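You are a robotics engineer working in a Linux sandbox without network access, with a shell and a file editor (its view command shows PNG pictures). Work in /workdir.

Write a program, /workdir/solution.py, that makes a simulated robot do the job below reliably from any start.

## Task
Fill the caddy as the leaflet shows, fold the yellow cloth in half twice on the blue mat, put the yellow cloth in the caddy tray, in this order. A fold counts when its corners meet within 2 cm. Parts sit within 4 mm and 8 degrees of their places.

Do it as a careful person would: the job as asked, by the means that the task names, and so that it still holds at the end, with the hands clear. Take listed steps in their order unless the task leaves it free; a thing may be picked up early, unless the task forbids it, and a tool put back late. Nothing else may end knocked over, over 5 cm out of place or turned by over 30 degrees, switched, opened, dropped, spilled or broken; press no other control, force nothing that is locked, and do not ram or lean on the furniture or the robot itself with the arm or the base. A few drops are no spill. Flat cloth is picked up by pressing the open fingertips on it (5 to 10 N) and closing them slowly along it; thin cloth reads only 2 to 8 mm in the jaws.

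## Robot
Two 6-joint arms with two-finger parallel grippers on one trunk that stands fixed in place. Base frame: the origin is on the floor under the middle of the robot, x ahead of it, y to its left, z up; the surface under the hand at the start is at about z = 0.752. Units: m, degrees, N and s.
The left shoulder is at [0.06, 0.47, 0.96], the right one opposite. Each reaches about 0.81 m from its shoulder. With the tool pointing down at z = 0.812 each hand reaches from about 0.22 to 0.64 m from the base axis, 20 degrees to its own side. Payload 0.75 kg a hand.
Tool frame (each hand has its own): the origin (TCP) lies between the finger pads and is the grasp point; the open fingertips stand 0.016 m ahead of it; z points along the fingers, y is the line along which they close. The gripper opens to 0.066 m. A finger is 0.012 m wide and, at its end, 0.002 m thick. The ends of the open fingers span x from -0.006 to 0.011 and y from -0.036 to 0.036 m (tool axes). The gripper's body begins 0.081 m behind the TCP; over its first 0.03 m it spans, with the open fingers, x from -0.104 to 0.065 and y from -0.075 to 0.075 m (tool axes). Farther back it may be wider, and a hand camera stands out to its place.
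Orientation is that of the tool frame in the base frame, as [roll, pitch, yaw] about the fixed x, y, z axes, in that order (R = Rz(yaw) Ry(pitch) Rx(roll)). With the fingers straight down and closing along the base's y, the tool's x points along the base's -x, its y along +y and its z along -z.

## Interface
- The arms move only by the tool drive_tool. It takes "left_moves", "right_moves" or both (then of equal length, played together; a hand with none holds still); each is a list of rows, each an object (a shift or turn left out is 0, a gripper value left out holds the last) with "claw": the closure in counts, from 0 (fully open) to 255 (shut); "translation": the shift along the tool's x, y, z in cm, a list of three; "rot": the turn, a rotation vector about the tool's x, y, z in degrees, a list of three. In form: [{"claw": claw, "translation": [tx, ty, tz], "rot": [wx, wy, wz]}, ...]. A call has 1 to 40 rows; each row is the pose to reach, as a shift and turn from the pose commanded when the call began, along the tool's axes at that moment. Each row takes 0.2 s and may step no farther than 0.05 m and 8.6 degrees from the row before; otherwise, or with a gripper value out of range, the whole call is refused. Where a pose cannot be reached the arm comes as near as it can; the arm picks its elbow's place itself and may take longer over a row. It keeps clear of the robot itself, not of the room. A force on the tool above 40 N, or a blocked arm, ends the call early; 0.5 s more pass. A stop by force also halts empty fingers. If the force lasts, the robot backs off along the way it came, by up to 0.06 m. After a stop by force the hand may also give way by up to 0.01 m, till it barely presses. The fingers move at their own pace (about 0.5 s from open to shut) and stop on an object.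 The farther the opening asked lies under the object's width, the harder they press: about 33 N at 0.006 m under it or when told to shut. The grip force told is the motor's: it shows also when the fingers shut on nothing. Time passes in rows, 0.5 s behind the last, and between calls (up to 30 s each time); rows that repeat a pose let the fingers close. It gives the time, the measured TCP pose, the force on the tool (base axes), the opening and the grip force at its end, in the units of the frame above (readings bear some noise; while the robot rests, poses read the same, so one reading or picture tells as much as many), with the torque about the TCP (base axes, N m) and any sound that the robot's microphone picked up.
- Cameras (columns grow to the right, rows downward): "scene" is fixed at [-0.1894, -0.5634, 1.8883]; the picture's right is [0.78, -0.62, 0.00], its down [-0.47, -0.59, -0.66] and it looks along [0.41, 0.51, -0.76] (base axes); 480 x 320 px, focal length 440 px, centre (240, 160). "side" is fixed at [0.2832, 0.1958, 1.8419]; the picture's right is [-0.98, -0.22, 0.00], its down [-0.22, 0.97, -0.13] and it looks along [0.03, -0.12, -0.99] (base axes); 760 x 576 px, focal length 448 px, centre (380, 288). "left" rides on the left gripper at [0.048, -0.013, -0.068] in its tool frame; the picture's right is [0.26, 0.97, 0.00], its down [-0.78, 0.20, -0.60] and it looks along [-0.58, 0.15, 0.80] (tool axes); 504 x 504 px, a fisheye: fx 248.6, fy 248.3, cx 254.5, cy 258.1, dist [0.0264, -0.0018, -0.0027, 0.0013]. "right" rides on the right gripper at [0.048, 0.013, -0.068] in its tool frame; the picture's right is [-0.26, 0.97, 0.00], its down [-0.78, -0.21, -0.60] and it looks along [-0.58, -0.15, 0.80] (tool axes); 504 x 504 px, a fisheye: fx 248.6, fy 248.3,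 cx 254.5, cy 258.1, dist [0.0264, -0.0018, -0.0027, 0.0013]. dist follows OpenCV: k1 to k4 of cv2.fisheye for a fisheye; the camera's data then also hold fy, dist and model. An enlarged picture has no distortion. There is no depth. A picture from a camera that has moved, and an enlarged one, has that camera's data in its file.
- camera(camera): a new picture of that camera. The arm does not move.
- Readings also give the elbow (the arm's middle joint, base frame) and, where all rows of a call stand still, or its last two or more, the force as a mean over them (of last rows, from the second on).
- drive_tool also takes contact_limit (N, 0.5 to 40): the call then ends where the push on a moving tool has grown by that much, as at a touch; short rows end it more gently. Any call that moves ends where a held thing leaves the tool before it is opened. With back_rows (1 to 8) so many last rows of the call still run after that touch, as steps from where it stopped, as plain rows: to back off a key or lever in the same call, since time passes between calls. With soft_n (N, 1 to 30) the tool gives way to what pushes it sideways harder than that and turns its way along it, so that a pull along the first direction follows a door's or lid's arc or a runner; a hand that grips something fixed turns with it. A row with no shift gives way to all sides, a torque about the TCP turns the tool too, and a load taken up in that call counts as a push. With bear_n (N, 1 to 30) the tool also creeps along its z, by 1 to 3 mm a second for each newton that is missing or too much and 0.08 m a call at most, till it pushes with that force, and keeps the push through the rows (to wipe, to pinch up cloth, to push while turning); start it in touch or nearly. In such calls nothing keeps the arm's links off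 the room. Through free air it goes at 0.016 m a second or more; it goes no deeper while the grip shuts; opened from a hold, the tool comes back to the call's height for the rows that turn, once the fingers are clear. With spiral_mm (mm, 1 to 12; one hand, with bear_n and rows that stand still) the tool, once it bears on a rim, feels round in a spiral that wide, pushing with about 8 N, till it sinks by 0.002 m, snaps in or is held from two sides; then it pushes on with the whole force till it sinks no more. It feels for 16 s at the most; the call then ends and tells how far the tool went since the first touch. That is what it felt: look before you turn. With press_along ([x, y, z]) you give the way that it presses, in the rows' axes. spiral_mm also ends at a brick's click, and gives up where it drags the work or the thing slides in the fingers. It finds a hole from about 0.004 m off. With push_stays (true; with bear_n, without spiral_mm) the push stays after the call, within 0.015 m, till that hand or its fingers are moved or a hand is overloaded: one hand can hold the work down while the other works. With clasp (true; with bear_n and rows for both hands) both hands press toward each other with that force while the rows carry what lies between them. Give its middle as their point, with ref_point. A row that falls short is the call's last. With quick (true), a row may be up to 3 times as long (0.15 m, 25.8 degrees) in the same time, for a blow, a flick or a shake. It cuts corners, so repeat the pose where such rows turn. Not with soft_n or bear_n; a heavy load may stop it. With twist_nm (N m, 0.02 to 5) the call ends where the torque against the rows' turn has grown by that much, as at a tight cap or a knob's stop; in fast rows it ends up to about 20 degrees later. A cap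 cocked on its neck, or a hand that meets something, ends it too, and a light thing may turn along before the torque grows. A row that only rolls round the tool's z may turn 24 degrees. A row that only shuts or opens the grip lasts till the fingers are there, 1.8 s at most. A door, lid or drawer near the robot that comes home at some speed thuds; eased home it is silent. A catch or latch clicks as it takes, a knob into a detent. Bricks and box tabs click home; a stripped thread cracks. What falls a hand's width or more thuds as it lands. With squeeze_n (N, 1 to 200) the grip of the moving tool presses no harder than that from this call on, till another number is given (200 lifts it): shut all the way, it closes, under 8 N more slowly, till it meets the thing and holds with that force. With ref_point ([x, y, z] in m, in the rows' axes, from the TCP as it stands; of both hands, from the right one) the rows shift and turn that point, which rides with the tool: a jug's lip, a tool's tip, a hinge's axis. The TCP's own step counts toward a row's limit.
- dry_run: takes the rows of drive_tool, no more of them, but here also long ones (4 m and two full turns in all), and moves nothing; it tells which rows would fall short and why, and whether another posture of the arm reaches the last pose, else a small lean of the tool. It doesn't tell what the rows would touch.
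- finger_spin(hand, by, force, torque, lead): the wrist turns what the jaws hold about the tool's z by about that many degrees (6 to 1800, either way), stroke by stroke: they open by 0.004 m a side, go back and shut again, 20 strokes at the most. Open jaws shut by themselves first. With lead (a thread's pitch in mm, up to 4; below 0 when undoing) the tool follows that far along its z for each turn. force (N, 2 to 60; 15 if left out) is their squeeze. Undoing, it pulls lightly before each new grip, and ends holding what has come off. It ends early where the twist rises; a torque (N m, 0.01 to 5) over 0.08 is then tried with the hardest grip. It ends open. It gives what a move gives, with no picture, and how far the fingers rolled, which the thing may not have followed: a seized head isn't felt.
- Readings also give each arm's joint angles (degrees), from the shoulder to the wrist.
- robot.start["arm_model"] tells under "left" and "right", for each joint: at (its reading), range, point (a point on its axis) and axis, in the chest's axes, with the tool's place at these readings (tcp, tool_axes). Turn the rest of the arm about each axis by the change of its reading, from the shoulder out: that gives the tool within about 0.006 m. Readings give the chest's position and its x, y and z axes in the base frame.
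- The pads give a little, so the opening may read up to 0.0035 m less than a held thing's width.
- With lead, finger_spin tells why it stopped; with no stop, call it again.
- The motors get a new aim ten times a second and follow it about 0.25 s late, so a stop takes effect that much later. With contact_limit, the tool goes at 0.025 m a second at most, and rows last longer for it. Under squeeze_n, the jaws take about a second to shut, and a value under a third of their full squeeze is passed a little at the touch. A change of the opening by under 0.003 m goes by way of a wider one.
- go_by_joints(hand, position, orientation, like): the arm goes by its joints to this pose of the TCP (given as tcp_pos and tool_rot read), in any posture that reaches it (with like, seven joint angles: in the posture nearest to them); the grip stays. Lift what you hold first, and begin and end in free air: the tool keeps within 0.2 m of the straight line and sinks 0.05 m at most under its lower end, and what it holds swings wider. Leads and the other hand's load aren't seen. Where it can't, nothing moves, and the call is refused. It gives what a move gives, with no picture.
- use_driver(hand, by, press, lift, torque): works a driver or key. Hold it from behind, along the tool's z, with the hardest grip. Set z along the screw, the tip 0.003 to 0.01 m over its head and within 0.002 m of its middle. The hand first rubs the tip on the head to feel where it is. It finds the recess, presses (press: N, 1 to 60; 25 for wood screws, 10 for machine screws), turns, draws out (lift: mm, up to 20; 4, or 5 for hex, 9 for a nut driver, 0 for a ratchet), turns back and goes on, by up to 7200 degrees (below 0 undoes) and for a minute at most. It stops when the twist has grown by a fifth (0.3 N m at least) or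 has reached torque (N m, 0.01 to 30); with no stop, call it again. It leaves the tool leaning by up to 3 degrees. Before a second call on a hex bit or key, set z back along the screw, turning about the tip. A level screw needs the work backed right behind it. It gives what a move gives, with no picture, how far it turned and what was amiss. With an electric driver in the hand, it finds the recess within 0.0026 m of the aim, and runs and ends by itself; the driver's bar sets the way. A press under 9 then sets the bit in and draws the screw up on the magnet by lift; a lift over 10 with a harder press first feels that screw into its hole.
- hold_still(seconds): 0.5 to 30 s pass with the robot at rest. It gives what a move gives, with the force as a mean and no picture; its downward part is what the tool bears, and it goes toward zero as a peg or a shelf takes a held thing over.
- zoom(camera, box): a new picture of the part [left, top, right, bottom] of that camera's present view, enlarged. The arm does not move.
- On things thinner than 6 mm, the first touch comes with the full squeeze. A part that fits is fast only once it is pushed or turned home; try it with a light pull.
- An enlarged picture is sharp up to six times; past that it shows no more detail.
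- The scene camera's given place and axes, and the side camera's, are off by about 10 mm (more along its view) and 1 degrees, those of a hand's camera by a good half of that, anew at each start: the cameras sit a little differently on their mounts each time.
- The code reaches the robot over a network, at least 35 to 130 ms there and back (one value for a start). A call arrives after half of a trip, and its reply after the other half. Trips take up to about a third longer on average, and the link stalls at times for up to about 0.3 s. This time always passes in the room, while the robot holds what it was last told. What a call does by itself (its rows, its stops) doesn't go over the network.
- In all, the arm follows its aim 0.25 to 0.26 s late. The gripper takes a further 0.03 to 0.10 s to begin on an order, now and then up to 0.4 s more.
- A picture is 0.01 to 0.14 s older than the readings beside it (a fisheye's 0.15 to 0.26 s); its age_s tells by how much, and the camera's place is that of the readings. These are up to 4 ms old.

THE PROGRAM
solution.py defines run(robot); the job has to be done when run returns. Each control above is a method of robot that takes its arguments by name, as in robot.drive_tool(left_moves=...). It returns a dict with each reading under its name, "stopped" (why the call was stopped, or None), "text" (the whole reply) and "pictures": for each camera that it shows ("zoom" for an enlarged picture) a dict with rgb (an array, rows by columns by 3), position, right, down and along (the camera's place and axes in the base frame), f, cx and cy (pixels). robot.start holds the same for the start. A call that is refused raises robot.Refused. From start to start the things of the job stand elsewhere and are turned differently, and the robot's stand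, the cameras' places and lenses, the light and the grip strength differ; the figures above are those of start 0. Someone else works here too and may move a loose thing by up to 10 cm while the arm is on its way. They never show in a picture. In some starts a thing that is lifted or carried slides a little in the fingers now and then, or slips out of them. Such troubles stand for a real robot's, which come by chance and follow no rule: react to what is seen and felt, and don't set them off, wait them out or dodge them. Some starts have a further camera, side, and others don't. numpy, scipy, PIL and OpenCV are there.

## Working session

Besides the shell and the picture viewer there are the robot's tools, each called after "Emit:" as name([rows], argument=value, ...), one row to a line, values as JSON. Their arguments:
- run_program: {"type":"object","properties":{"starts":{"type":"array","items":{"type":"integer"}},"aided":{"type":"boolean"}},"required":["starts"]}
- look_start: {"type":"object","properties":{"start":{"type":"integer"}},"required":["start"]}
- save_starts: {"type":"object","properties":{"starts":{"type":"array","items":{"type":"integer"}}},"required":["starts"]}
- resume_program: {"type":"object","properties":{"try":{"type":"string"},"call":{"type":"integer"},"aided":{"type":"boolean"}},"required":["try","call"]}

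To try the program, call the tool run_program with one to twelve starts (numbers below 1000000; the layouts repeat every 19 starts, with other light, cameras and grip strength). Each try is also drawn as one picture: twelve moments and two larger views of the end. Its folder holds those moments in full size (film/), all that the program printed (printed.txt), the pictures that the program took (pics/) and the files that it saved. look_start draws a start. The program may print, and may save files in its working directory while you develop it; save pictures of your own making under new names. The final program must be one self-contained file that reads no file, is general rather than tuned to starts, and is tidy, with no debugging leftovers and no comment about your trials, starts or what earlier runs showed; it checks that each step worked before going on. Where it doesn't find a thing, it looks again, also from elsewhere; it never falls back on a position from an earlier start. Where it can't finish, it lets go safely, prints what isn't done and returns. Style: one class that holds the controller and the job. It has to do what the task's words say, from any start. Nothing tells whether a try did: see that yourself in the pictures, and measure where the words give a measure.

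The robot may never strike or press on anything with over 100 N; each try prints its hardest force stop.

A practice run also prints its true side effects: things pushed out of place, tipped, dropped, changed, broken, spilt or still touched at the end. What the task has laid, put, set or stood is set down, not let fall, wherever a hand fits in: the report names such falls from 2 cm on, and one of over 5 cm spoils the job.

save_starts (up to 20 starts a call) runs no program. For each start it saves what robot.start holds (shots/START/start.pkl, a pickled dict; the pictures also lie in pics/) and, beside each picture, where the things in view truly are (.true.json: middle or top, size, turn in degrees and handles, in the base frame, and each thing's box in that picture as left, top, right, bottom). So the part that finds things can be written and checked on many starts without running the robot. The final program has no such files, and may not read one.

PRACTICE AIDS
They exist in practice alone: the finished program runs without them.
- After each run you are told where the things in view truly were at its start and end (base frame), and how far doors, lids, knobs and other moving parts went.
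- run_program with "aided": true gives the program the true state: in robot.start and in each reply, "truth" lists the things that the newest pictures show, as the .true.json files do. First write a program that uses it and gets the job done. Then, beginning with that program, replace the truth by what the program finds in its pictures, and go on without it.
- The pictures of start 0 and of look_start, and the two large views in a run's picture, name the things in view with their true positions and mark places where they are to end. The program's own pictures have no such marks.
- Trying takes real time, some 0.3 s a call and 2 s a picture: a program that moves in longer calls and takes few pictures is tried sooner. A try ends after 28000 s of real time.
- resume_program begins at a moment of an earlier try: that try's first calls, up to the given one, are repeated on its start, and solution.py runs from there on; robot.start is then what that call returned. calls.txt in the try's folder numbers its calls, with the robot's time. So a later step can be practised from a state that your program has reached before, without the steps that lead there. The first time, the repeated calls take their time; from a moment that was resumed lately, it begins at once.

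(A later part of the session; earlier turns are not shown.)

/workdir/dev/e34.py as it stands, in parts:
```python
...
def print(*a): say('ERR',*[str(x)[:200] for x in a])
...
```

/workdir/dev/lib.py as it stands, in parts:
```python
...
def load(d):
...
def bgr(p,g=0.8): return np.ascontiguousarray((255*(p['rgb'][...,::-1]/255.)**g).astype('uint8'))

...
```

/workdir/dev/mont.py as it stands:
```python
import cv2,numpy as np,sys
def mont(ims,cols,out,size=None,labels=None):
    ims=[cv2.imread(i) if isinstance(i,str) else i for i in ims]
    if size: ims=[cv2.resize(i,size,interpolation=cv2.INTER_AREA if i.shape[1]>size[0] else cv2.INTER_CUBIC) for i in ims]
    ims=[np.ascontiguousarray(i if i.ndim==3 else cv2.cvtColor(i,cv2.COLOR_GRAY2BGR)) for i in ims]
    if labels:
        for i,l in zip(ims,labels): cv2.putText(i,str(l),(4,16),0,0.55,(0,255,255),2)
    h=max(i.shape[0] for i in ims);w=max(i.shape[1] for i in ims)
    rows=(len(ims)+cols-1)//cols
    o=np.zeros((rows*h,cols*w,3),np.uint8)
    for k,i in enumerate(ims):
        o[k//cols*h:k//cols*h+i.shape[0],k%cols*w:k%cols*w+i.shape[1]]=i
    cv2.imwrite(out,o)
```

```bash
cd /workdir; tail -5 runs/044_start211/printed.txt; tail -4 runs/044_start211/out.txt | cut -c1-200; tail -3 runs/044_start211/calls.txt | cut -c1-200; grep -h "^TRY" runs/044_*/out.txt /dev/null | wc -l; for d in runs/044_*; do grep -E "^TRY" $d/out.txt | sed "s/^TRY/${d: -3}/" | cut -d' ' -f1-11 | tr '\n' ';'; echo; done
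```

```text
 724.2 peek end -> 0 p69
REL _held (-7,-14,8) (0,-59,31) (22,-69,36) max 80
  cloth fold_again [[-149, 57, 753], [-149, 35, 767], [-143, 59, 767], [-156, 43, 759]] d [26, 15, 17, 25, 13, 22] 0.25 0.785
REL fold_again (-7,-14,6) (6,2,14) (0,-22,14) max 26
465 736.9 s drive_tool
466 737.0 s camera
467 738.7 s zoom
55
209 l b27 s2.0 o10 tilt 0 short 0 gap 3.0;209 l b34 s2.0 o10 tilt 0 short 0 gap 2.6;209 r b42 s3.5 o10 tilt 0 short 0 gap 3.3;209 r b52 s3.5 o10 tilt 0 short 29 gap 3.4;209 r b34 s3.5 o10 tilt 0 short 0 gap 2.8;
210 l b27 s3.5 o10 tilt 0 short 8 gap 1.9;210 l b34 s3.5 o10 tilt 0 short 0 gap 4.9;210 r b42 s2.0 o10 tilt 2 short 0 gap 3.8;210 r b52 s2.0 o10 tilt 0 short 0 gap 3.3;210 r b34 s3.5 o10 tilt 0 short 6 gap 10.3;
211 l b36 s1.0 o-4 tilt 0 short 16 gap 2.0;211 l b36 s1.0 o-4 tilt 0 short 14 gap 8.9;211 r b42 s1.0 o-4 tilt 2 short 0 gap 6.2;211 r b52 s1.0 o-4 tilt 0 short 0 gap 0.0;211 r b52 s2.5 o10 tilt 0 short 4 gap 2.3;
212 l b34 s2.0 o10 tilt 0 short 0 gap 8.6;212 l b42 s2.0 o10 tilt 0 short 0 gap 2.4;212 r b52 s3.5 o10 tilt 0 short 0 gap 2.8;212 r b27 s3.5 o10 tilt 0 short 0 gap 4.1;212 r b52 s2.5 o10 tilt 0 short 0 gap 3.0;

215 l b34 s2.0 o10 tilt 0 short 15 gap 2.6;215 l b42 s2.0 o10 tilt 0 short 0 gap 2.7;215 r b52 s3.5 o10 tilt 3 short 0 gap 2.8;215 r b27 s3.5 o10 tilt 0 short 0 gap 6.5;215 r b34 s2.5 o10 tilt 0 short 2 gap 3.6;
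216 l b42 s2.0 o10 tilt 0 short 0 gap 4.0;216 l b52 s3.5 o10 tilt 0 short 0 gap 3.3;216 r b27 s3.5 o10 tilt 0 short 4 gap 3.1;216 r b34 s2.0 o10 tilt 0 short 32 gap 2.6;216 r b52 s3.5 o10 tilt 0 short 0 gap 3.2;
218 l b42 s3.5 o10 tilt 0 short 5 gap 3.8;218 l b52 s2.0 o10 tilt 0 short 0 gap 3.2;218 r b27 s2.0 o10 tilt 0 short 0 gap 3.2;218 r b34 s3.5 o10 tilt 0 short 0 gap 2.8;218 r b52 s3.5 o10 tilt 0 short 5 gap 2.7;
221 l b42 s2.0 o10 tilt 0 short 18 gap 3.0;221 l b52 s3.5 o10 tilt 0 short 7 gap 2.7;221 r b27 s3.5 o10 tilt 0 short 13 gap 2.8;221 r b34 s2.0 o10 tilt 0 short 4 gap 2.6;221 r b46 s1.0 o-4 tilt 0 short 7 gap 2.8;
223 l b52 s2.0 o10 tilt 0 short 2 gap 2.8;223 l b27 s3.5 o10 tilt 0 short 0 gap 2.3;223 r b34 s3.5 o10 tilt 1 short 0 gap 3.0;223 r b42 s2.0 o10 tilt 0 short 0 gap 3.6;223 r b46 s1.0 o-4 tilt 0 short 0 gap 2.3;
224 l b52 s3.5 o10 tilt 0 short 13 gap 3.3;224 l b27 s2.0 o10 tilt 0 short 0 gap 3.1;224 r b34 s2.0 o10 tilt 0 short 0 gap 2.9;224 r b42 s3.5 o10 tilt 0 short 0 gap 7.8;224 r b42 s3.0 o10 tilt 0 short 10 gap 4.0;
226 l b52 s1.0 o-4 tilt 0 short 17 gap 3.0;226 l b36 s1.0 o-4 tilt 0 short 0 gap 3.8;226 r b36 s1.0 o-4 tilt 2 short 0 gap 2.7;226 r b42 s1.0 o-4 tilt 0 short 9 gap 2.6;226 r b42 s3.0 o10 tilt 0 short 3 gap 3.2;
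```

```bash
cd /workdir; ls runs/044_start211; cat runs/044_start211/printed.txt | head; free -m; cat /sys/fs/cgroup/memory.max /sys/fs/cgroup/memory.events /sys/fs/cgroup/memory.peak 2>/dev/null; cat > dev/d8.py <<'E'
from lib import *
import re
def trials(run):
  for d in sorted(glob.glob(f'runs/{run:03d}_*')):
    if not os.path.exists(d+'/log.pkl'): continue
    L=pickle.load(open(d+'/log.pkl','rb'));cur=None;t=0
    for l in open(d+'/out.txt'):
        m=re.search(r'peek (\w+) -> 0 p(\d+)',l)
        if m and m[1]=='site': cur=dict(d=d[-3:],site=L['pics'][int(m[2])],st=[],t=t);t+=1
        elif m and m[1]=='st': cur['st'].append(L['pics'][int(m[2])])
        elif l.startswith('TRY'): cur['line']=l.split()
        elif m and m[1]=='up': cur['up']=L['pics'][int(m[2])];yield cur
if __name__=='__main__':
    T=list(trials(int(sys.argv[1])));sel=[t for t in T if t['line'][2] in sys.argv[2:]]
    sel.sort(key=lambda t:t['line'][2:5])
    mont([bgr(t['up'],0.7) for t in sel],6,'v/a.png',size=(260,260),labels=['%s.%d %s %s %s sh%s g%s'%(t['d'],t['t'],t['line'][2][1:],t['line'][3][1:],'X'*(t['line'][4]!='o10'),t['line'][8],t['line'][10]) for t in sel])
E
python3 dev/d8.py 44 b27 b34
```

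```text
calls.txt
ck_filled.pkl
ck_one.pkl
film
film.png
items.pkl
out.txt
pics
printed.txt
solution.py
               total        used        free      shared  buff/cache   available
Mem:            3984         350        3376          13         500        3634
Swap:              0           0           0
```

View /workdir/v/a.png

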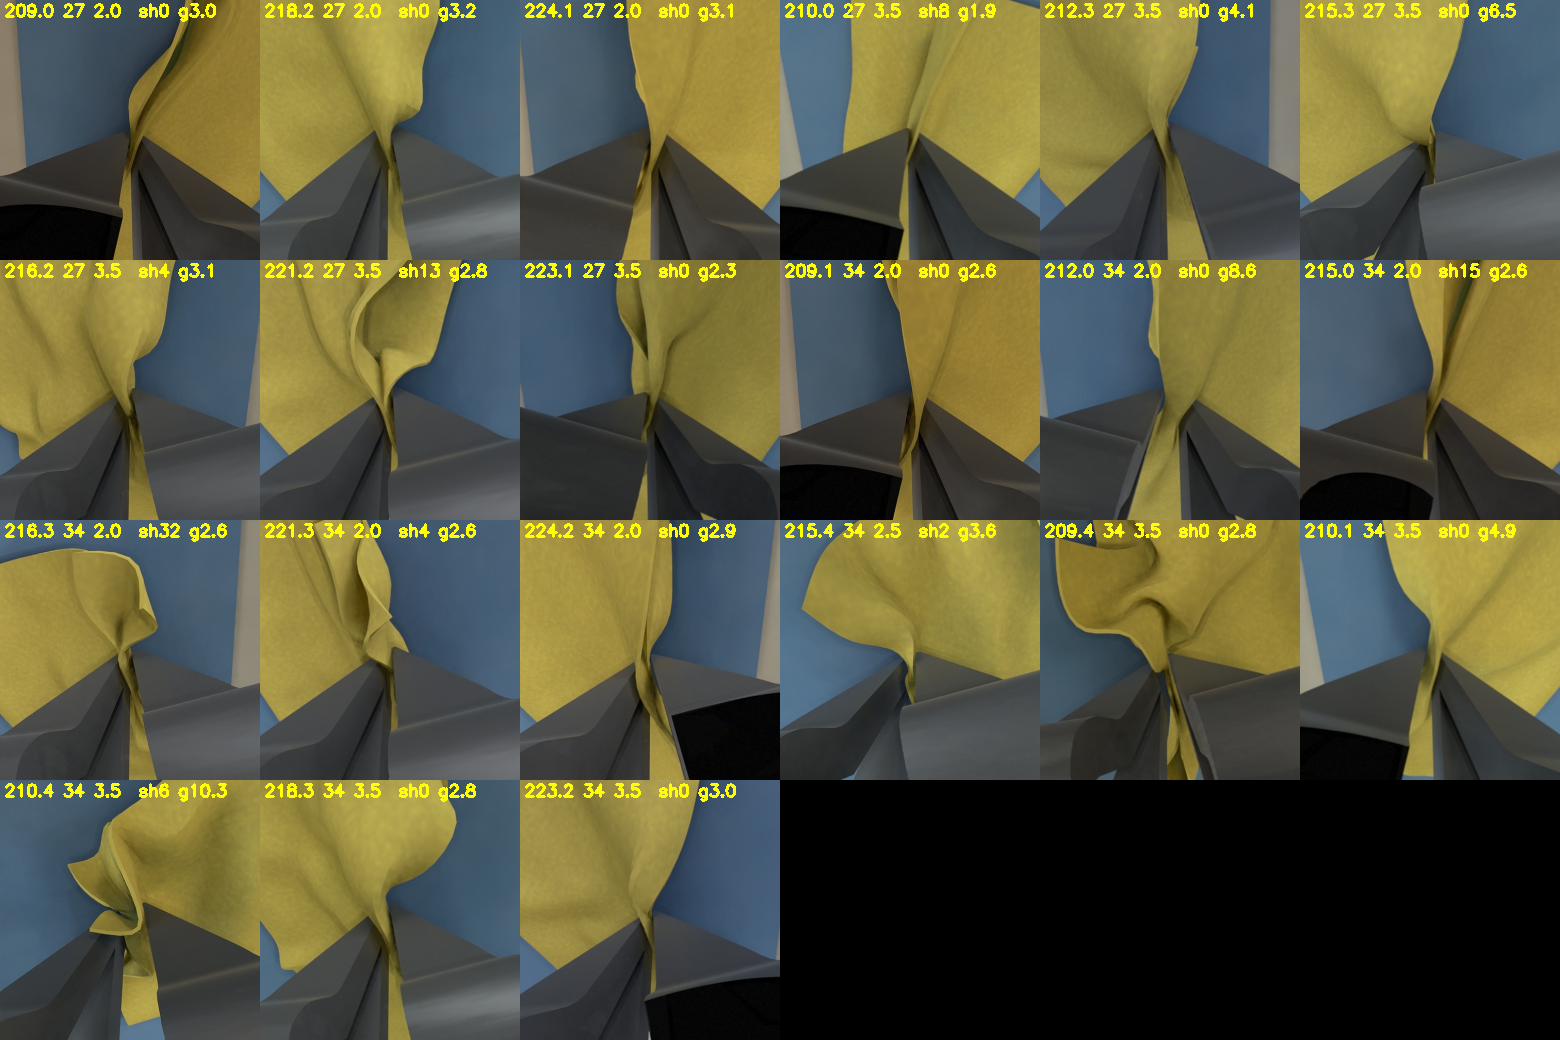

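```bash
cd /workdir; dmesg 2>/dev/null | tail -3; cat > dev/d9.py <<'E'
from d8 import *
T={'%s.%d'%(t['d'],t['t']):t for t in trials(int(sys.argv[1]))};ims=[];lab=[]
for a in sys.argv[2:]:
    t=T[a];P=([t['site']]+t['st'][:5]+[t['up']]*6)[:6]+[t['up']];print(a,' '.join(t['line'][2:]))
    ims+=[bgr(p,0.7) for p in P];lab+=['%s %s'%(a,' '.join(t['line'][2:4]))]+['%.1f'%(1000*p['gap']) for p in P[1:]]
mont(ims,7,'v/a.png',size=(225,225),labels=lab)
E
python3 dev/d9.py 44 209.0 210.0 212.0 215.0 216.0 224.1
```

```text
209.0 b27 s2.0 o10 tilt 0 short 0 gap 3.0 [-2, -2, -4, -2, -1, -2] 29:-1/0.6/2.3 20:6/0.9/2.3 17:12/1.0/2.4 7:19/1.7/2.4 3:22/2.0/2.4 3:23/1.8/2.2
210.0 b27 s3.5 o10 tilt 0 short 8 gap 1.9 [4, 9, 7, -3, -6, -8] 32:-12/0.7/3.8 26:-10/0.6/3.2 22:-4/0.9/3.3 9:18/2.1/3.4 1:28/2.1/2.5 1:31/2.2/2.7
212.0 b34 s2.0 o10 tilt 0 short 0 gap 8.6 [-5, -6, -2, -1, 0, -1, -1] 36:0/0.9/2.6 29:8/0.8/2.7 19:14/0.9/2.6 14:17/1.1/2.2 8:23/1.7/2.4 8:24/1.4/2.1 8:24/1.4/2.1
215.0 b34 s2.0 o10 tilt 0 short 15 gap 2.6 [-4, -6, -3, -2, 0, 1, 1] 36:0/0.8/2.3 29:8/0.8/2.8 20:15/0.9/2.6 15:18/1.4/2.6 7:24/2.0/2.7 2:28/2.4/2.7 2:28/2.2/2.6
216.0 b42 s2.0 o10 tilt 0 short 0 gap 4.0 [-3, -7, -2, 2, 3, 3, 2] 43:0/0.4/1.9 34:11/0.5/2.4 23:18/0.7/2.6 15:23/0.9/2.2 7:29/1.8/2.4 4:32/1.5/1.9 4:33/1.5/1.9
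224.1 b27 s2.0 o10 tilt 0 short 0 gap 3.1 [-5, -2, -1, -1, -1, -1] 30:0/0.8/2.7 22:4/1.1/2.7 14:12/1.3/2.5 6:19/1.9/2.5 3:22/2.2/2.6 3:22/2.3/2.7
```

View /workdir/v/a.png

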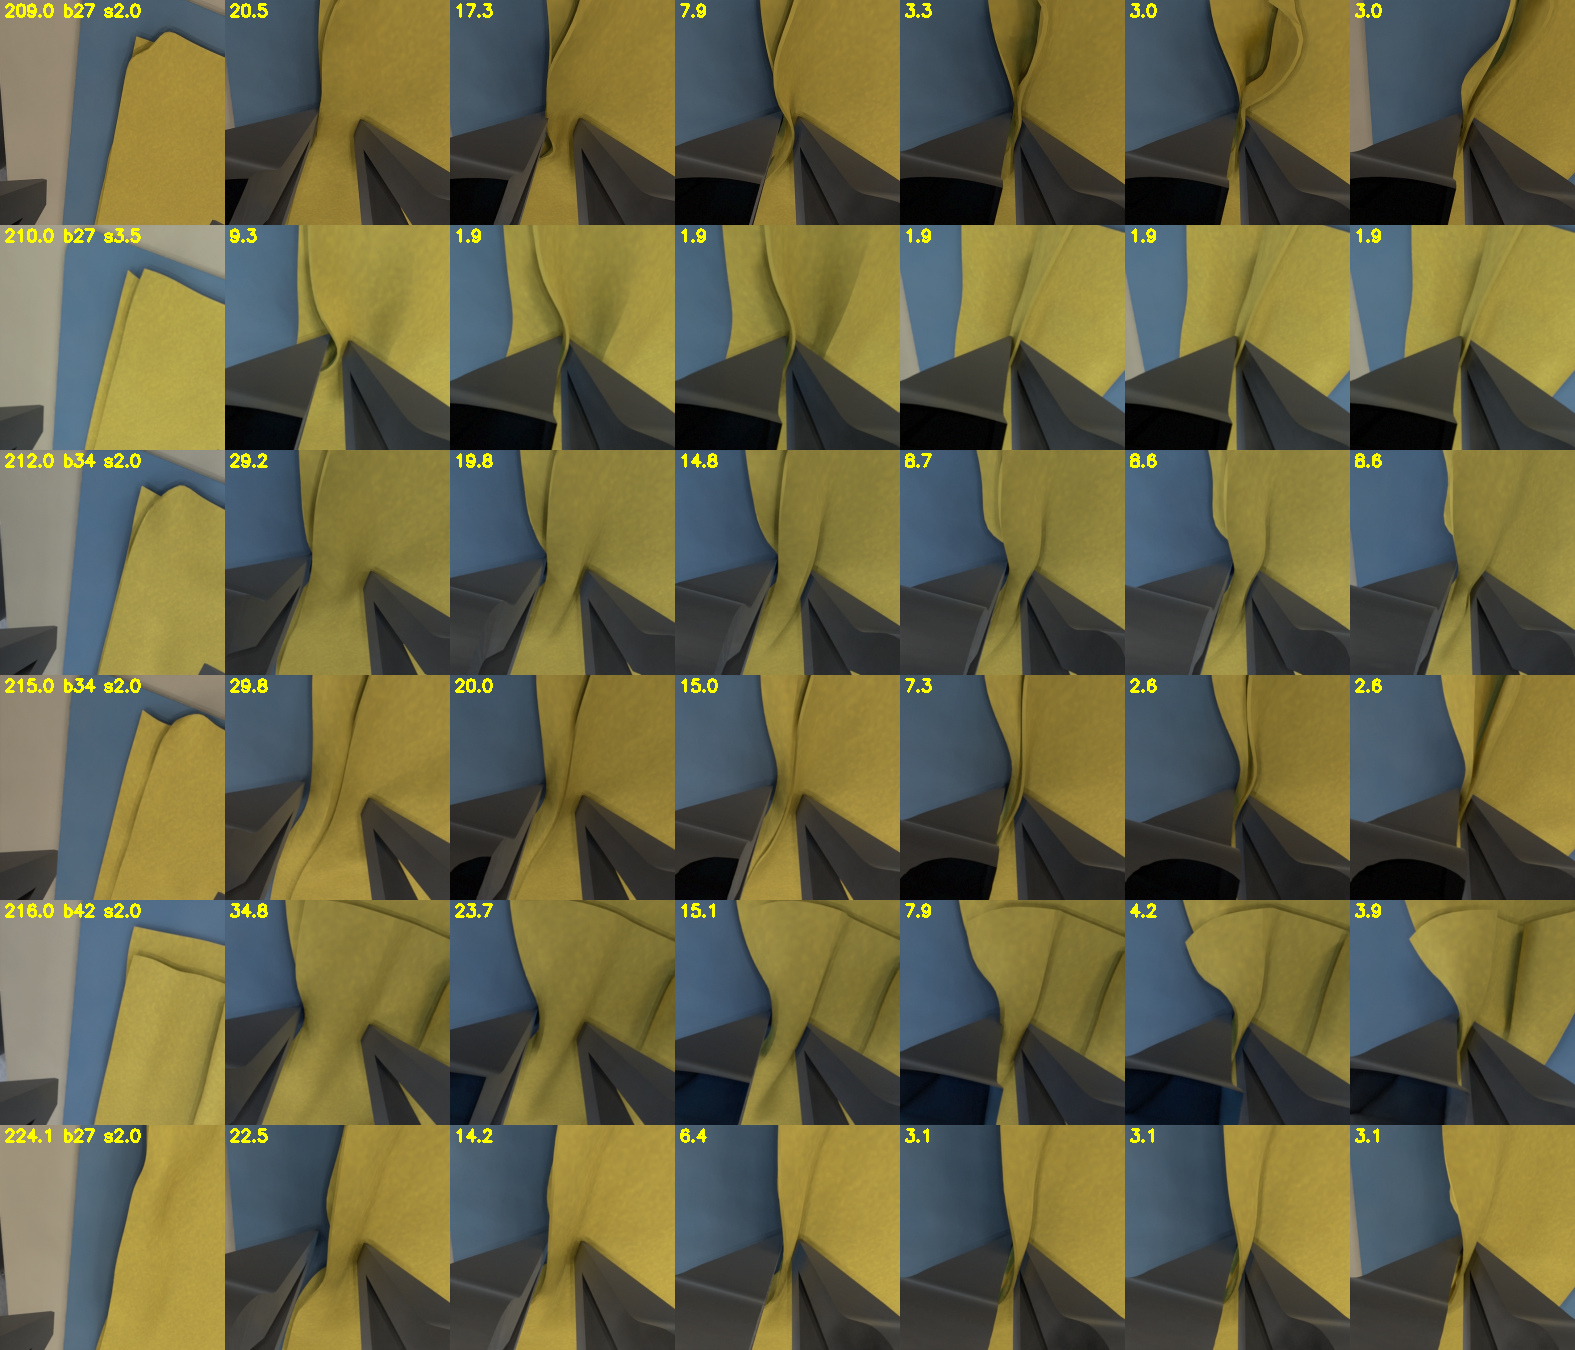

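```bash
cd /workdir; grep -h "^TRY" runs/044_*/out.txt | grep -E " s2\.0| s1\.0" | sort -k4,4 -k3,3 | cut -c5-170 | sed 's/tilt . //'; for d in runs/044_*; do echo "== ${d: -3}"; awk '/peek whole1/{f=1} f' $d/out.txt | grep -E "^TRY|^REL|folded|ERR|stopped|scoop|stroke" | cut -c1-170 | sed 's/tilt . //' | head -12; done
```

```text
l b36 s1.0 o-4 short 0 gap 3.8 [-3, 0, 2, 4, 2] 24:12/2.9/3.7 19:15/3.3/3.9 7:24/2.9/3.2 4:26/2.8/2.9 3:27/2.8/2.9
l b36 s1.0 o-4 short 14 gap 8.9 [1, -1, -1, 0, 0] 23:9/2.3/2.9 14:19/2.0/2.4 11:23/2.3/2.6 9:24/2.4/2.6 9:24/2.4/2.6
l b36 s1.0 o-4 short 16 gap 2.0 [-3, 1, 0, 1, 1] 27:9/2.2/2.8 15:17/2.4/2.9 7:26/2.4/2.7 2:30/2.6/2.7 2:30/2.6/2.7
r b36 s1.0 o-4 short 0 gap 2.7 [-2, 0, 1, 0, 0] 24:11/2.7/3.5 14:19/3.0/3.5 9:24/3.4/3.7 9:24/3.2/3.5 8:25/3.2/3.5
r b42 s1.0 o-4 short 9 gap 2.6 [-1, -1, -1, 2, 3, 2] 27:13/2.0/2.6 20:20/2.3/2.9 17:23/2.5/3.0 6:30/2.6/2.8 3:34/2.5/2.6 3:34/2.7/2.8
r b42 s1.0 o-4 short 0 gap 6.2 [0, 3, 1, -1, -5, -5] 30:9/3.4/4.0 23:14/3.3/3.9 13:26/3.3/3.7 8:32/3.1/3.3 6:38/3.5/3.7 6:38/3.3/3.5
r b46 s1.0 o-4 short 0 gap 2.3 [-11, -6, 0, 2, 1, 0] 36:18/2.8/3.6 26:23/3.0/4.3 15:28/2.9/3.6 7:35/2.9/3.2 2:40/3.0/3.1 2:41/3.0/3.1
r b46 s1.0 o-4 short 7 gap 2.8 [-6, -3, 0, 3, -1, -1] 36:13/2.0/2.5 27:19/2.3/3.1 19:24/2.1/2.6 7:33/2.4/2.7 2:41/3.0/3.1 2:42/2.9/3.0
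l b52 s1.0 o-4 short 17 gap 3.0 [-3, -2, 0, 2, 0, 2, 2] 43:10/1.7/2.3 32:19/2.0/2.9 22:27/1.7/2.3 12:35/2.0/2.4 7:42/1.9/2.2 3:45/1.8/1.9 3:45/1.7/1.8
r b52 s1.0 o-4 short 0 gap 0.0 [1, 0, 0, -3, -1, 0, 0] 40:8/3.3/3.8 30:19/3.1/3.7 23:26/2.9/3.5 18:33/3.0/3.6 7:43/3.1/3.4 0:50/3.1/3.2 0:50/3.1/3.2
l b27 s2.0 o10 short 0 gap 3.0 [-2, -2, -4, -2, -1, -2] 29:-1/0.6/2.3 20:6/0.9/2.3 17:12/1.0/2.4 7:19/1.7/2.4 3:22/2.0/2.4 3:23/1.8/2.2
l b27 s2.0 o10 short 0 gap 3.1 [-5, -2, -1, -1, -1, -1] 30:0/0.8/2.7 22:4/1.1/2.7 14:12/1.3/2.5 6:19/1.9/2.5 3:22/2.2/2.6 3:22/2.3/2.7
r b27 s2.0 o10 short 0 gap 3.2 [-4, -4, -4, -1, 1, 1] 29:0/0.3/2.1 20:8/0.4/2.1 13:15/0.8/2.0 8:18/1.4/2.2 3:20/1.6/2.0 3:20/1.6/2.0
l b34 s2.0 o10 short 0 gap 2.6 [-3, -5, -5, -2, 1, 3, 3] 36:-1/0.6/2.2 27:8/0.9/2.7 24:13/0.5/2.6 14:18/1.0/2.3 6:24/1.4/2.1 2:26/1.5/1.9 2:26/1.4/1.8
l b34 s2.0 o10 short 0 gap 8.6 [-5, -6, -2, -1, 0, -1, -1] 36:0/0.9/2.6 29:8/0.8/2.7 19:14/0.9/2.6 14:17/1.1/2.2 8:23/1.7/2.4 8:24/1.4/2.1 8:24/1.4/2.1
l b34 s2.0 o10 short 15 gap 2.6 [-4, -6, -3, -2, 0, 1, 1] 36:0/0.8/2.3 29:8/0.8/2.8 20:15/0.9/2.6 15:18/1.4/2.6 7:24/2.0/2.7 2:28/2.4/2.7 2:28/2.2/2.6
r b34 s2.0 o10 short 0 gap 2.9 [-3, -3, -3, -2, 0, 3, 2] 36:-1/0.7/2.3 27:7/0.7/2.4 21:14/0.7/2.4 14:20/1.0/2.3 6:25/1.6/2.3 3:26/1.8/2.1 3:26/1.9/2.2
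r b34 s2.0 o10 short 32 gap 2.6 [-4, -5, -1, 0, 0, 2, 2] 36:0/0.8/2.6 29:7/0.8/2.8 21:11/0.9/2.5 16:14/1.4/2.7 6:25/2.0/2.7 2:27/2.2/2.6 2:27/2.2/2.6
r b34 s2.0 o10 short 4 gap 2.6 [-5, -5, -3, 1, 3, 5, 4] 36:1/0.5/2.3 29:7/0.8/2.8 23:12/0.7/2.7 14:16/1.2/2.5 7:21/2.1/2.8 2:24/2.2/2.5 2:25/2.3/2.6
l b42 s2.0 o10 short 0 gap 2.4 [-4, -7, -3, 0, 4, 6, 5] 42:1/0.8/2.4 35:11/0.9/3.0 27:16/0.9/3.1 20:19/0.8/2.4 9:27/1.7/2.4 2:31/2.0/2.3 2:32/1.9/2.2
l b42 s2.0 o10 short 0 gap 2.7 [-2, -3, -3, 0, 1, 2, 2] 42:0/1.0/2.5 33:9/1.0/2.5 25:17/0.9/2.6 17:21/1.5/2.6 8:30/1.9/2.7 4:33/2.2/2.6 4:34/2.2/2.6
l b42 s2.0 o10 short 0 gap 4.0 [-3, -7, -2, 2, 3, 3, 2] 43:0/0.4/1.9 34:11/0.5/2.4 23:18/0.7/2.6 15:23/0.9/2.2 7:29/1.8/2.4 4:32/1.5/1.9 4:33/1.5/1.9
l b42 s2.0 o10 short 18 gap 3.0 [-3, -7, -2, 0, 3, 5, 3] 43:0/-0.0/1.7 37:8/-0.1/2.1 25:16/-0.2/1.9 19:20/0.0/1.6 8:28/1.0/1.8 3:32/1.1/1.4 3:33/0.9/1.2
r b42 s2.0 o10 short 0 gap 3.6 [-2, -4, -5, -2, 0, 1, 1] 42:0/1.5/2.9 36:7/0.9/2.8 28:16/0.7/2.7 16:25/1.2/2.6 9:30/2.0/2.8 7:31/2.2/2.8 6:31/2.1/2.7
r b42 s2.0 o10 short 0 gap 3.8 [-1, -3, -5, -4, -1, 5, 4] 43:-2/0.4/1.8 34:8/0.2/1.7 26:18/0.1/1.9 20:23/0.6/2.2 12:28/0.8/1.9 3:31/1.2/1.6 3:32/1.2/1.5
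l b52 s2.0 o10 short 0 gap 3.2 [4, 2, -2, -7, -4, -4, 0, 2, 2] 55:-9/1.2/2.0 44:3/0.9/1.8 41:10/1.2/2.2 30:26/0.9/2.6 22:32/1.1/2.6 18:35/1.1/2.4 9:41/1.9/2.6 
l b52 s2.0 o10 short 2 gap 2.8 [-3, -3, -3, 0, -1, -1, 1, 3, 1] 53:0/1.7/2.8 49:3/1.8/3.0 38:15/1.5/3.3 30:19/1.5/3.1 20:29/1.4/3.0 17:33/1.5/2.9 11:37/2.1/3.0
r b52 s2.0 o10 short 0 gap 3.3 [-2, -1, -1, -5, -3, 2, 4, 6, 5] 54:-2/0.6/1.8 46:5/0.7/2.0 36:14/0.2/1.6 29:24/0.7/2.6 23:29/-0.1/1.9 14:33/0.5/1.7 9:36/1.2/2.
== 209
REL one L (5,-1,1) R (-3,-3,16)
 839.3 stroke right -> [1, 6] p51
REL one L (5,-1,1) R (-6,-5,19)
 858.9 stroke right -> [-8, 16] p53
REL one L (5,-1,1) R (-7,-6,17)
 879.4 stroke right -> [8, 8] p55
REL one L (5,-2,1) R (-9,-8,21)
   stopped 901.5 stopped in row 2 (right hand): the held thing left the tool; the commanded pose is now the
TRY r b34 s3.5 o10 short 0 gap 2.8 [0, 0, -3, -3, -3, -4, -5] 38:-6/0.7/2.8 29:2/0.6/3.1 24:10/0.7/3.5 14:19/0.8/2.8 10:24/1.4/3.0 9:26/1.3/2.7 9:27/1.3/2.7
REL _grip L (5,-2,1) R (-10,-8,24)
REL _held (4,-2,1) (-3,-55,35) (45,-69,15) max 83
REL fold_again (4,-2,2) (-4,-11,48) (58,-42,14) max 77
== 210
REL one L (1,3,9) R (-6,-10,0)
 673.8 stroke right -> [22, 8] p50
REL one L (1,3,9) R (7,-16,1)
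 690.9 stroke right -> [11, 12] p52
REL one L (1,3,9) R (12,-20,1)
 708.5 stroke right -> [7, 13] p54
REL one L (1,3,9) R (18,-17,1)
   stopped 727.9 stopped in row 2 (right hand): the held thing left the tool; the commanded pose is now the
   stopped 731.2 stopped in row 2 (right hand): the held thing left the tool; the commanded pose is now the
TRY r b34 s3.5 o10 short 6 gap 10.3 [0, -4, -1, -2, -3, -3, -4] 39:-7/-0.1/2.2 29:7/-0.3/3.1 20:12/-0.4/2.2 16:17/0.1/2.2 12:22/0.1/1.9 10:25/0.2/1.7 10:26/0.1/1.6
REL _grip L (1,3,9) R (12,5,36)
REL _held (-3,-4,5) (24,-52,36) (32,-69,31) max 82
== 211
REL one L (-2,-4,10) R (-1,12,12)
 659.6 stroke right -> [3, -8] p51
REL one L (-2,-4,10) R (-2,10,7)
 679.1 stroke right -> [6, -1] p53
REL one L (-2,-4,11) R (5,8,7)
   stopped 705.8 stopped in row 2 (right hand): the held thing left the tool; the commanded pose is now the
TRY r b52 s2.5 o10 short 4 gap 2.3 [-6, -5, 2, -1, 2, 3, 3, -1, -1] 54:1/0.8/2.9 48:5/0.9/3.5 36:11/1.0/3.0 33:18/0.9/3.3 21:26/0.9/2.9 15:31/1.3/2.7 11:35/1.8/2.8
REL _grip L (-1,-4,11) R (-4,5,10)
REL _held (-7,-14,8) (0,-59,31) (22,-69,36) max 80
REL fold_again (-7,-14,6) (6,2,14) (0,-22,14) max 26
== 212
REL one L (8,-8,3) R (-4,-29,0)
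 819.1 stroke right -> [31, 10] p54
REL one L (8,-8,3) R (22,-22,8)
 840.5 stroke right -> [4, -44] p56
REL one L (-5,-53,-2) R (36,-85,1)
   stopped 867.4 stopped in row 2 (right hand): the held thing left the tool; the commanded pose is now the
   stopped 869.5 stopped in row 2 (right hand): the held thing left the tool; the commanded pose is now the
TRY r b52 s2.5 o10 short 0 gap 3.0 [-6, -6, -4, -1, 1, -1, 4, 1, 0] 54:1/0.4/2.6 46:9/0.6/2.9 37:16/0.6/3.0 31:20/0.4/2.9 21:27/0.6/2.6 18:32/1.1/2.8 7:38/2.0/2.8 
REL _grip L (-6,-53,-2) R (58,-42,54)
REL _held L (-39,-104,-1) R (-19,122,48)
REL fold_again L (-32,-101,0) R (-94,166,27)
 912.7 folded -> (False, [158.0, 82.0, 198.0, 115.0], 24.9) p74
== 213
== 215
REL one L (12,-15,11) R (-17,-16,0)
 663.7 stroke right -> [27, 8] p53
REL one L (12,-15,11) R (-1,-21,0)
 681.9 stroke right -> [10, 10] p55
REL one L (12,-15,11) R (0,-19,0)
 700.2 stroke right -> [10, 9] p57
REL one L (12,-15,11) R (1,-18,2)
   stopped 716.8 stopped in row 2 (right hand): the held thing left the tool; the commanded pose is now the
TRY r b34 s2.5 o10 short 2 gap 3.6 [-6, -4, -2, -2, -1, -1, -2] 36:1/-0.3/1.5 29:7/0.3/2.4 20:14/-0.2/1.8 14:19/-0.0/1.6 9:23/0.3/1.4 4:29/0.8/1.4 3:29/0.8/1.3
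REL _grip L (12,-15,11) R (5,-9,17)
REL _held (-18,-15,3) (0,-54,32) (5,-58,24) max 63
REL fold_again (-19,-15,1) (-9,13,12) (-14,-1,20) max 31
== 216
REL one L (-2,-18,0) R (-13,11,8)
 785.5 stroke right -> [-19, 9] p60
REL one L (-2,-18,0) R (-27,25,5)
 805.6 stroke right -> [7, 1] p62
REL one L (-2,-18,0) R (-24,23,8)
   stopped 823.4 stopped in row 2 (right hand): the held thing left the tool; the commanded pose is now the
TRY r b52 s3.5 o10 short 0 gap 3.2 [-1, 0, 1, -4, -1, 2, 1, 0, -1] 55:-4/0.5/2.3 47:2/0.3/2.2 41:7/0.5/2.6 30:24/0.7/3.9 23:27/0.7/3.5 15:33/0.6/2.6 7:42/1.2/2.2 3
REL _grip L (-2,-18,0) R (-17,-25,7)
REL _held (4,-15,0) (19,-79,35) (17,-57,14) max 88
REL fold_again (3,-14,0) (-29,12,-1) (4,-1,30) max 47
REL raw (3,-14,0) (-29,12,-1) (4,-1,30) max 47
 865.3 folded -> (False, [137.0, 146.0, 128.0, 158.0], 9.9) p82
== 218
REL one L (-11,30,8) R (5,-18,8)
 882.9 stroke right -> [14, 10] p57
REL one L (-11,30,8) R (8,-6,10)
 904.5 stroke right -> [11, 6] p59
REL one L (-11,30,8) R (18,-4,7)
 923.6 stroke right -> [5, 5] p61
REL one L (-11,30,8) R (19,-6,7)
   stopped 945.6 stopped in row 2 (right hand): the held thing left the tool; the commanded pose is now the
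TRY r b52 s3.5 o10 short 5 gap 2.7 [2, 2, 2, -6, -4, -1, -2, 0, 0] 55:-7/0.5/2.0 48:0/0.5/2.2 41:7/0.6/2.6 34:20/0.6/3.8 23:31/0.5/3.3 14:36/0.6/2.5 12:39/0.8/2.3 
REL _grip L (-11,30,8) R (-1,26,5)
REL _held (-3,-8,5) (14,-57,28) (15,-80,18) max 83
REL fold_again (-2,-9,4) (9,-4,18) (-10,-14,11) max 22
== 221
REL one L (21,11,13) R (6,-15,13)
 719.7 stroke right -> [-1, 12] p53
REL one L (21,11,13) R (4,-5,14)
   stopped 736.8 stopped in row 2 (right hand): the held thing left the tool; the commanded pose is now the
TRY r b46 s1.0 o-4 short 7 gap 2.8 [-6, -3, 0, 3, -1, -1] 36:13/2.0/2.5 27:19/2.3/3.1 19:24/2.1/2.6 7:33/2.4/2.7 2:41/3.0/3.1 2:42/2.9/3.0
REL _grip L (21,11,13) R (-7,8,27)
REL _held (18,-2,13) (-4,-35,14) (20,-70,19) max 75
REL fold_again (22,6,11) (-1,-7,14) (6,-39,15) max 47
REL raw (22,6,11) (-1,-7,14) (6,-39,15) max 47
 795.6 stroke left -> [-7, 23] p71
REL raw (19,11,2) (-4,11,0) (-3,-15,11) max 35
 801.0 folded -> (True, [143.0, 125.0, 152.0, 134.0], 17.4) p73
== 223
REL one L (-2,5,4) R (-34,-7,-5)
 656.1 stroke right -> [0, 9] p52
REL one L (-2,5,4) R (-37,-4,2)
 673.0 stroke right -> [8, 7] p54
REL one L (-3,7,4) R (-36,7,0)
 689.7 stroke right -> [-17, 15] p56
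REL one L (-3,7,4) R (-48,20,-2)
TRY r b46 s1.0 o-4 short 0 gap 2.3 [-11, -6, 0, 2, 1, 0] 36:18/2.8/3.6 26:23/3.0/4.3 15:28/2.9/3.6 7:35/2.9/3.2 2:40/3.0/3.1 2:41/3.0/3.1
REL _grip L (-3,7,4) R (-35,-1,3)
REL _held (-2,7,7) (34,-61,36) (33,-64,11) max 82
REL fold_again (-3,9,1) (-24,36,11) (34,-41,11) max 96
REL raw (-3,9,1) (-24,36,11) (34,-41,11) max 96
== 224
REL one L (-3,27,15) R (-6,-7,20)
 682.5 stroke right -> [20, 8] p51
REL one L (-3,27,15) R (15,-10,2)
 699.5 stroke right -> [4, 8] p53
REL one L (-3,27,15) R (16,-11,0)
 718.1 stroke right -> [3, 8] p55
REL one L (-3,27,15) R (16,-9,0)
   stopped 733.3 stopped in row 3 (right hand): the held thing left the tool; the commanded pose is now the
TRY r b42 s3.0 o10 short 10 gap 4.0 [-6, -3, 2, 2, 1, 0, -2] 43:3/0.7/2.9 34:8/0.5/3.5 25:11/0.9/3.7 17:20/0.6/2.5 7:32/1.2/2.1 4:36/1.7/2.4 4:38/1.8/2.4
REL _grip L (-4,27,15) R (13,2,7)
REL _held (2,-1,7) (14,-68,20) (3,-67,19) max 72
REL fold_again (1,-1,6) (4,-10,6) (-7,-28,11) max 30
== 226
REL one L (-16,-9,0) R (-13,-24,5)
 665.8 stroke right -> [9, 9] p51
REL one L (-16,-9,0) R (-17,-23,2)
 683.3 stroke right -> [12, 7] p53
REL one L (-16,-9,0) R (-12,-20,5)
 700.9 stroke right -> [7, 5] p55
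REL one L (-16,-9,0) R (-11,-20,5)
   stopped 716.8 stopped in row 2 (right hand): the held thing left the tool; the commanded pose is now the
TRY r b42 s3.0 o10 short 3 gap 3.2 [-1, -1, -4, -1, 2, 0, -1] 44:-3/1.1/2.7 37:3/1.2/3.1 24:19/1.1/4.0 16:24/0.9/2.8 9:29/1.5/2.6 3:36/1.9/2.4 3:38/2.2/2.7
REL _grip L (-16,-9,0) R (10,-17,0)
REL _held (-22,-10,0) (-12,-64,20) (-19,-48,22) max 68
REL fold_again (-22,-9,0) (-20,33,7) (-24,7,20) max 42
```

```bash
cd /workdir; python3 dev/d9.py 44 215.4 218.4 221.4 224.4 226.4 216.4 >/dev/null
```

```text
(no output)
```

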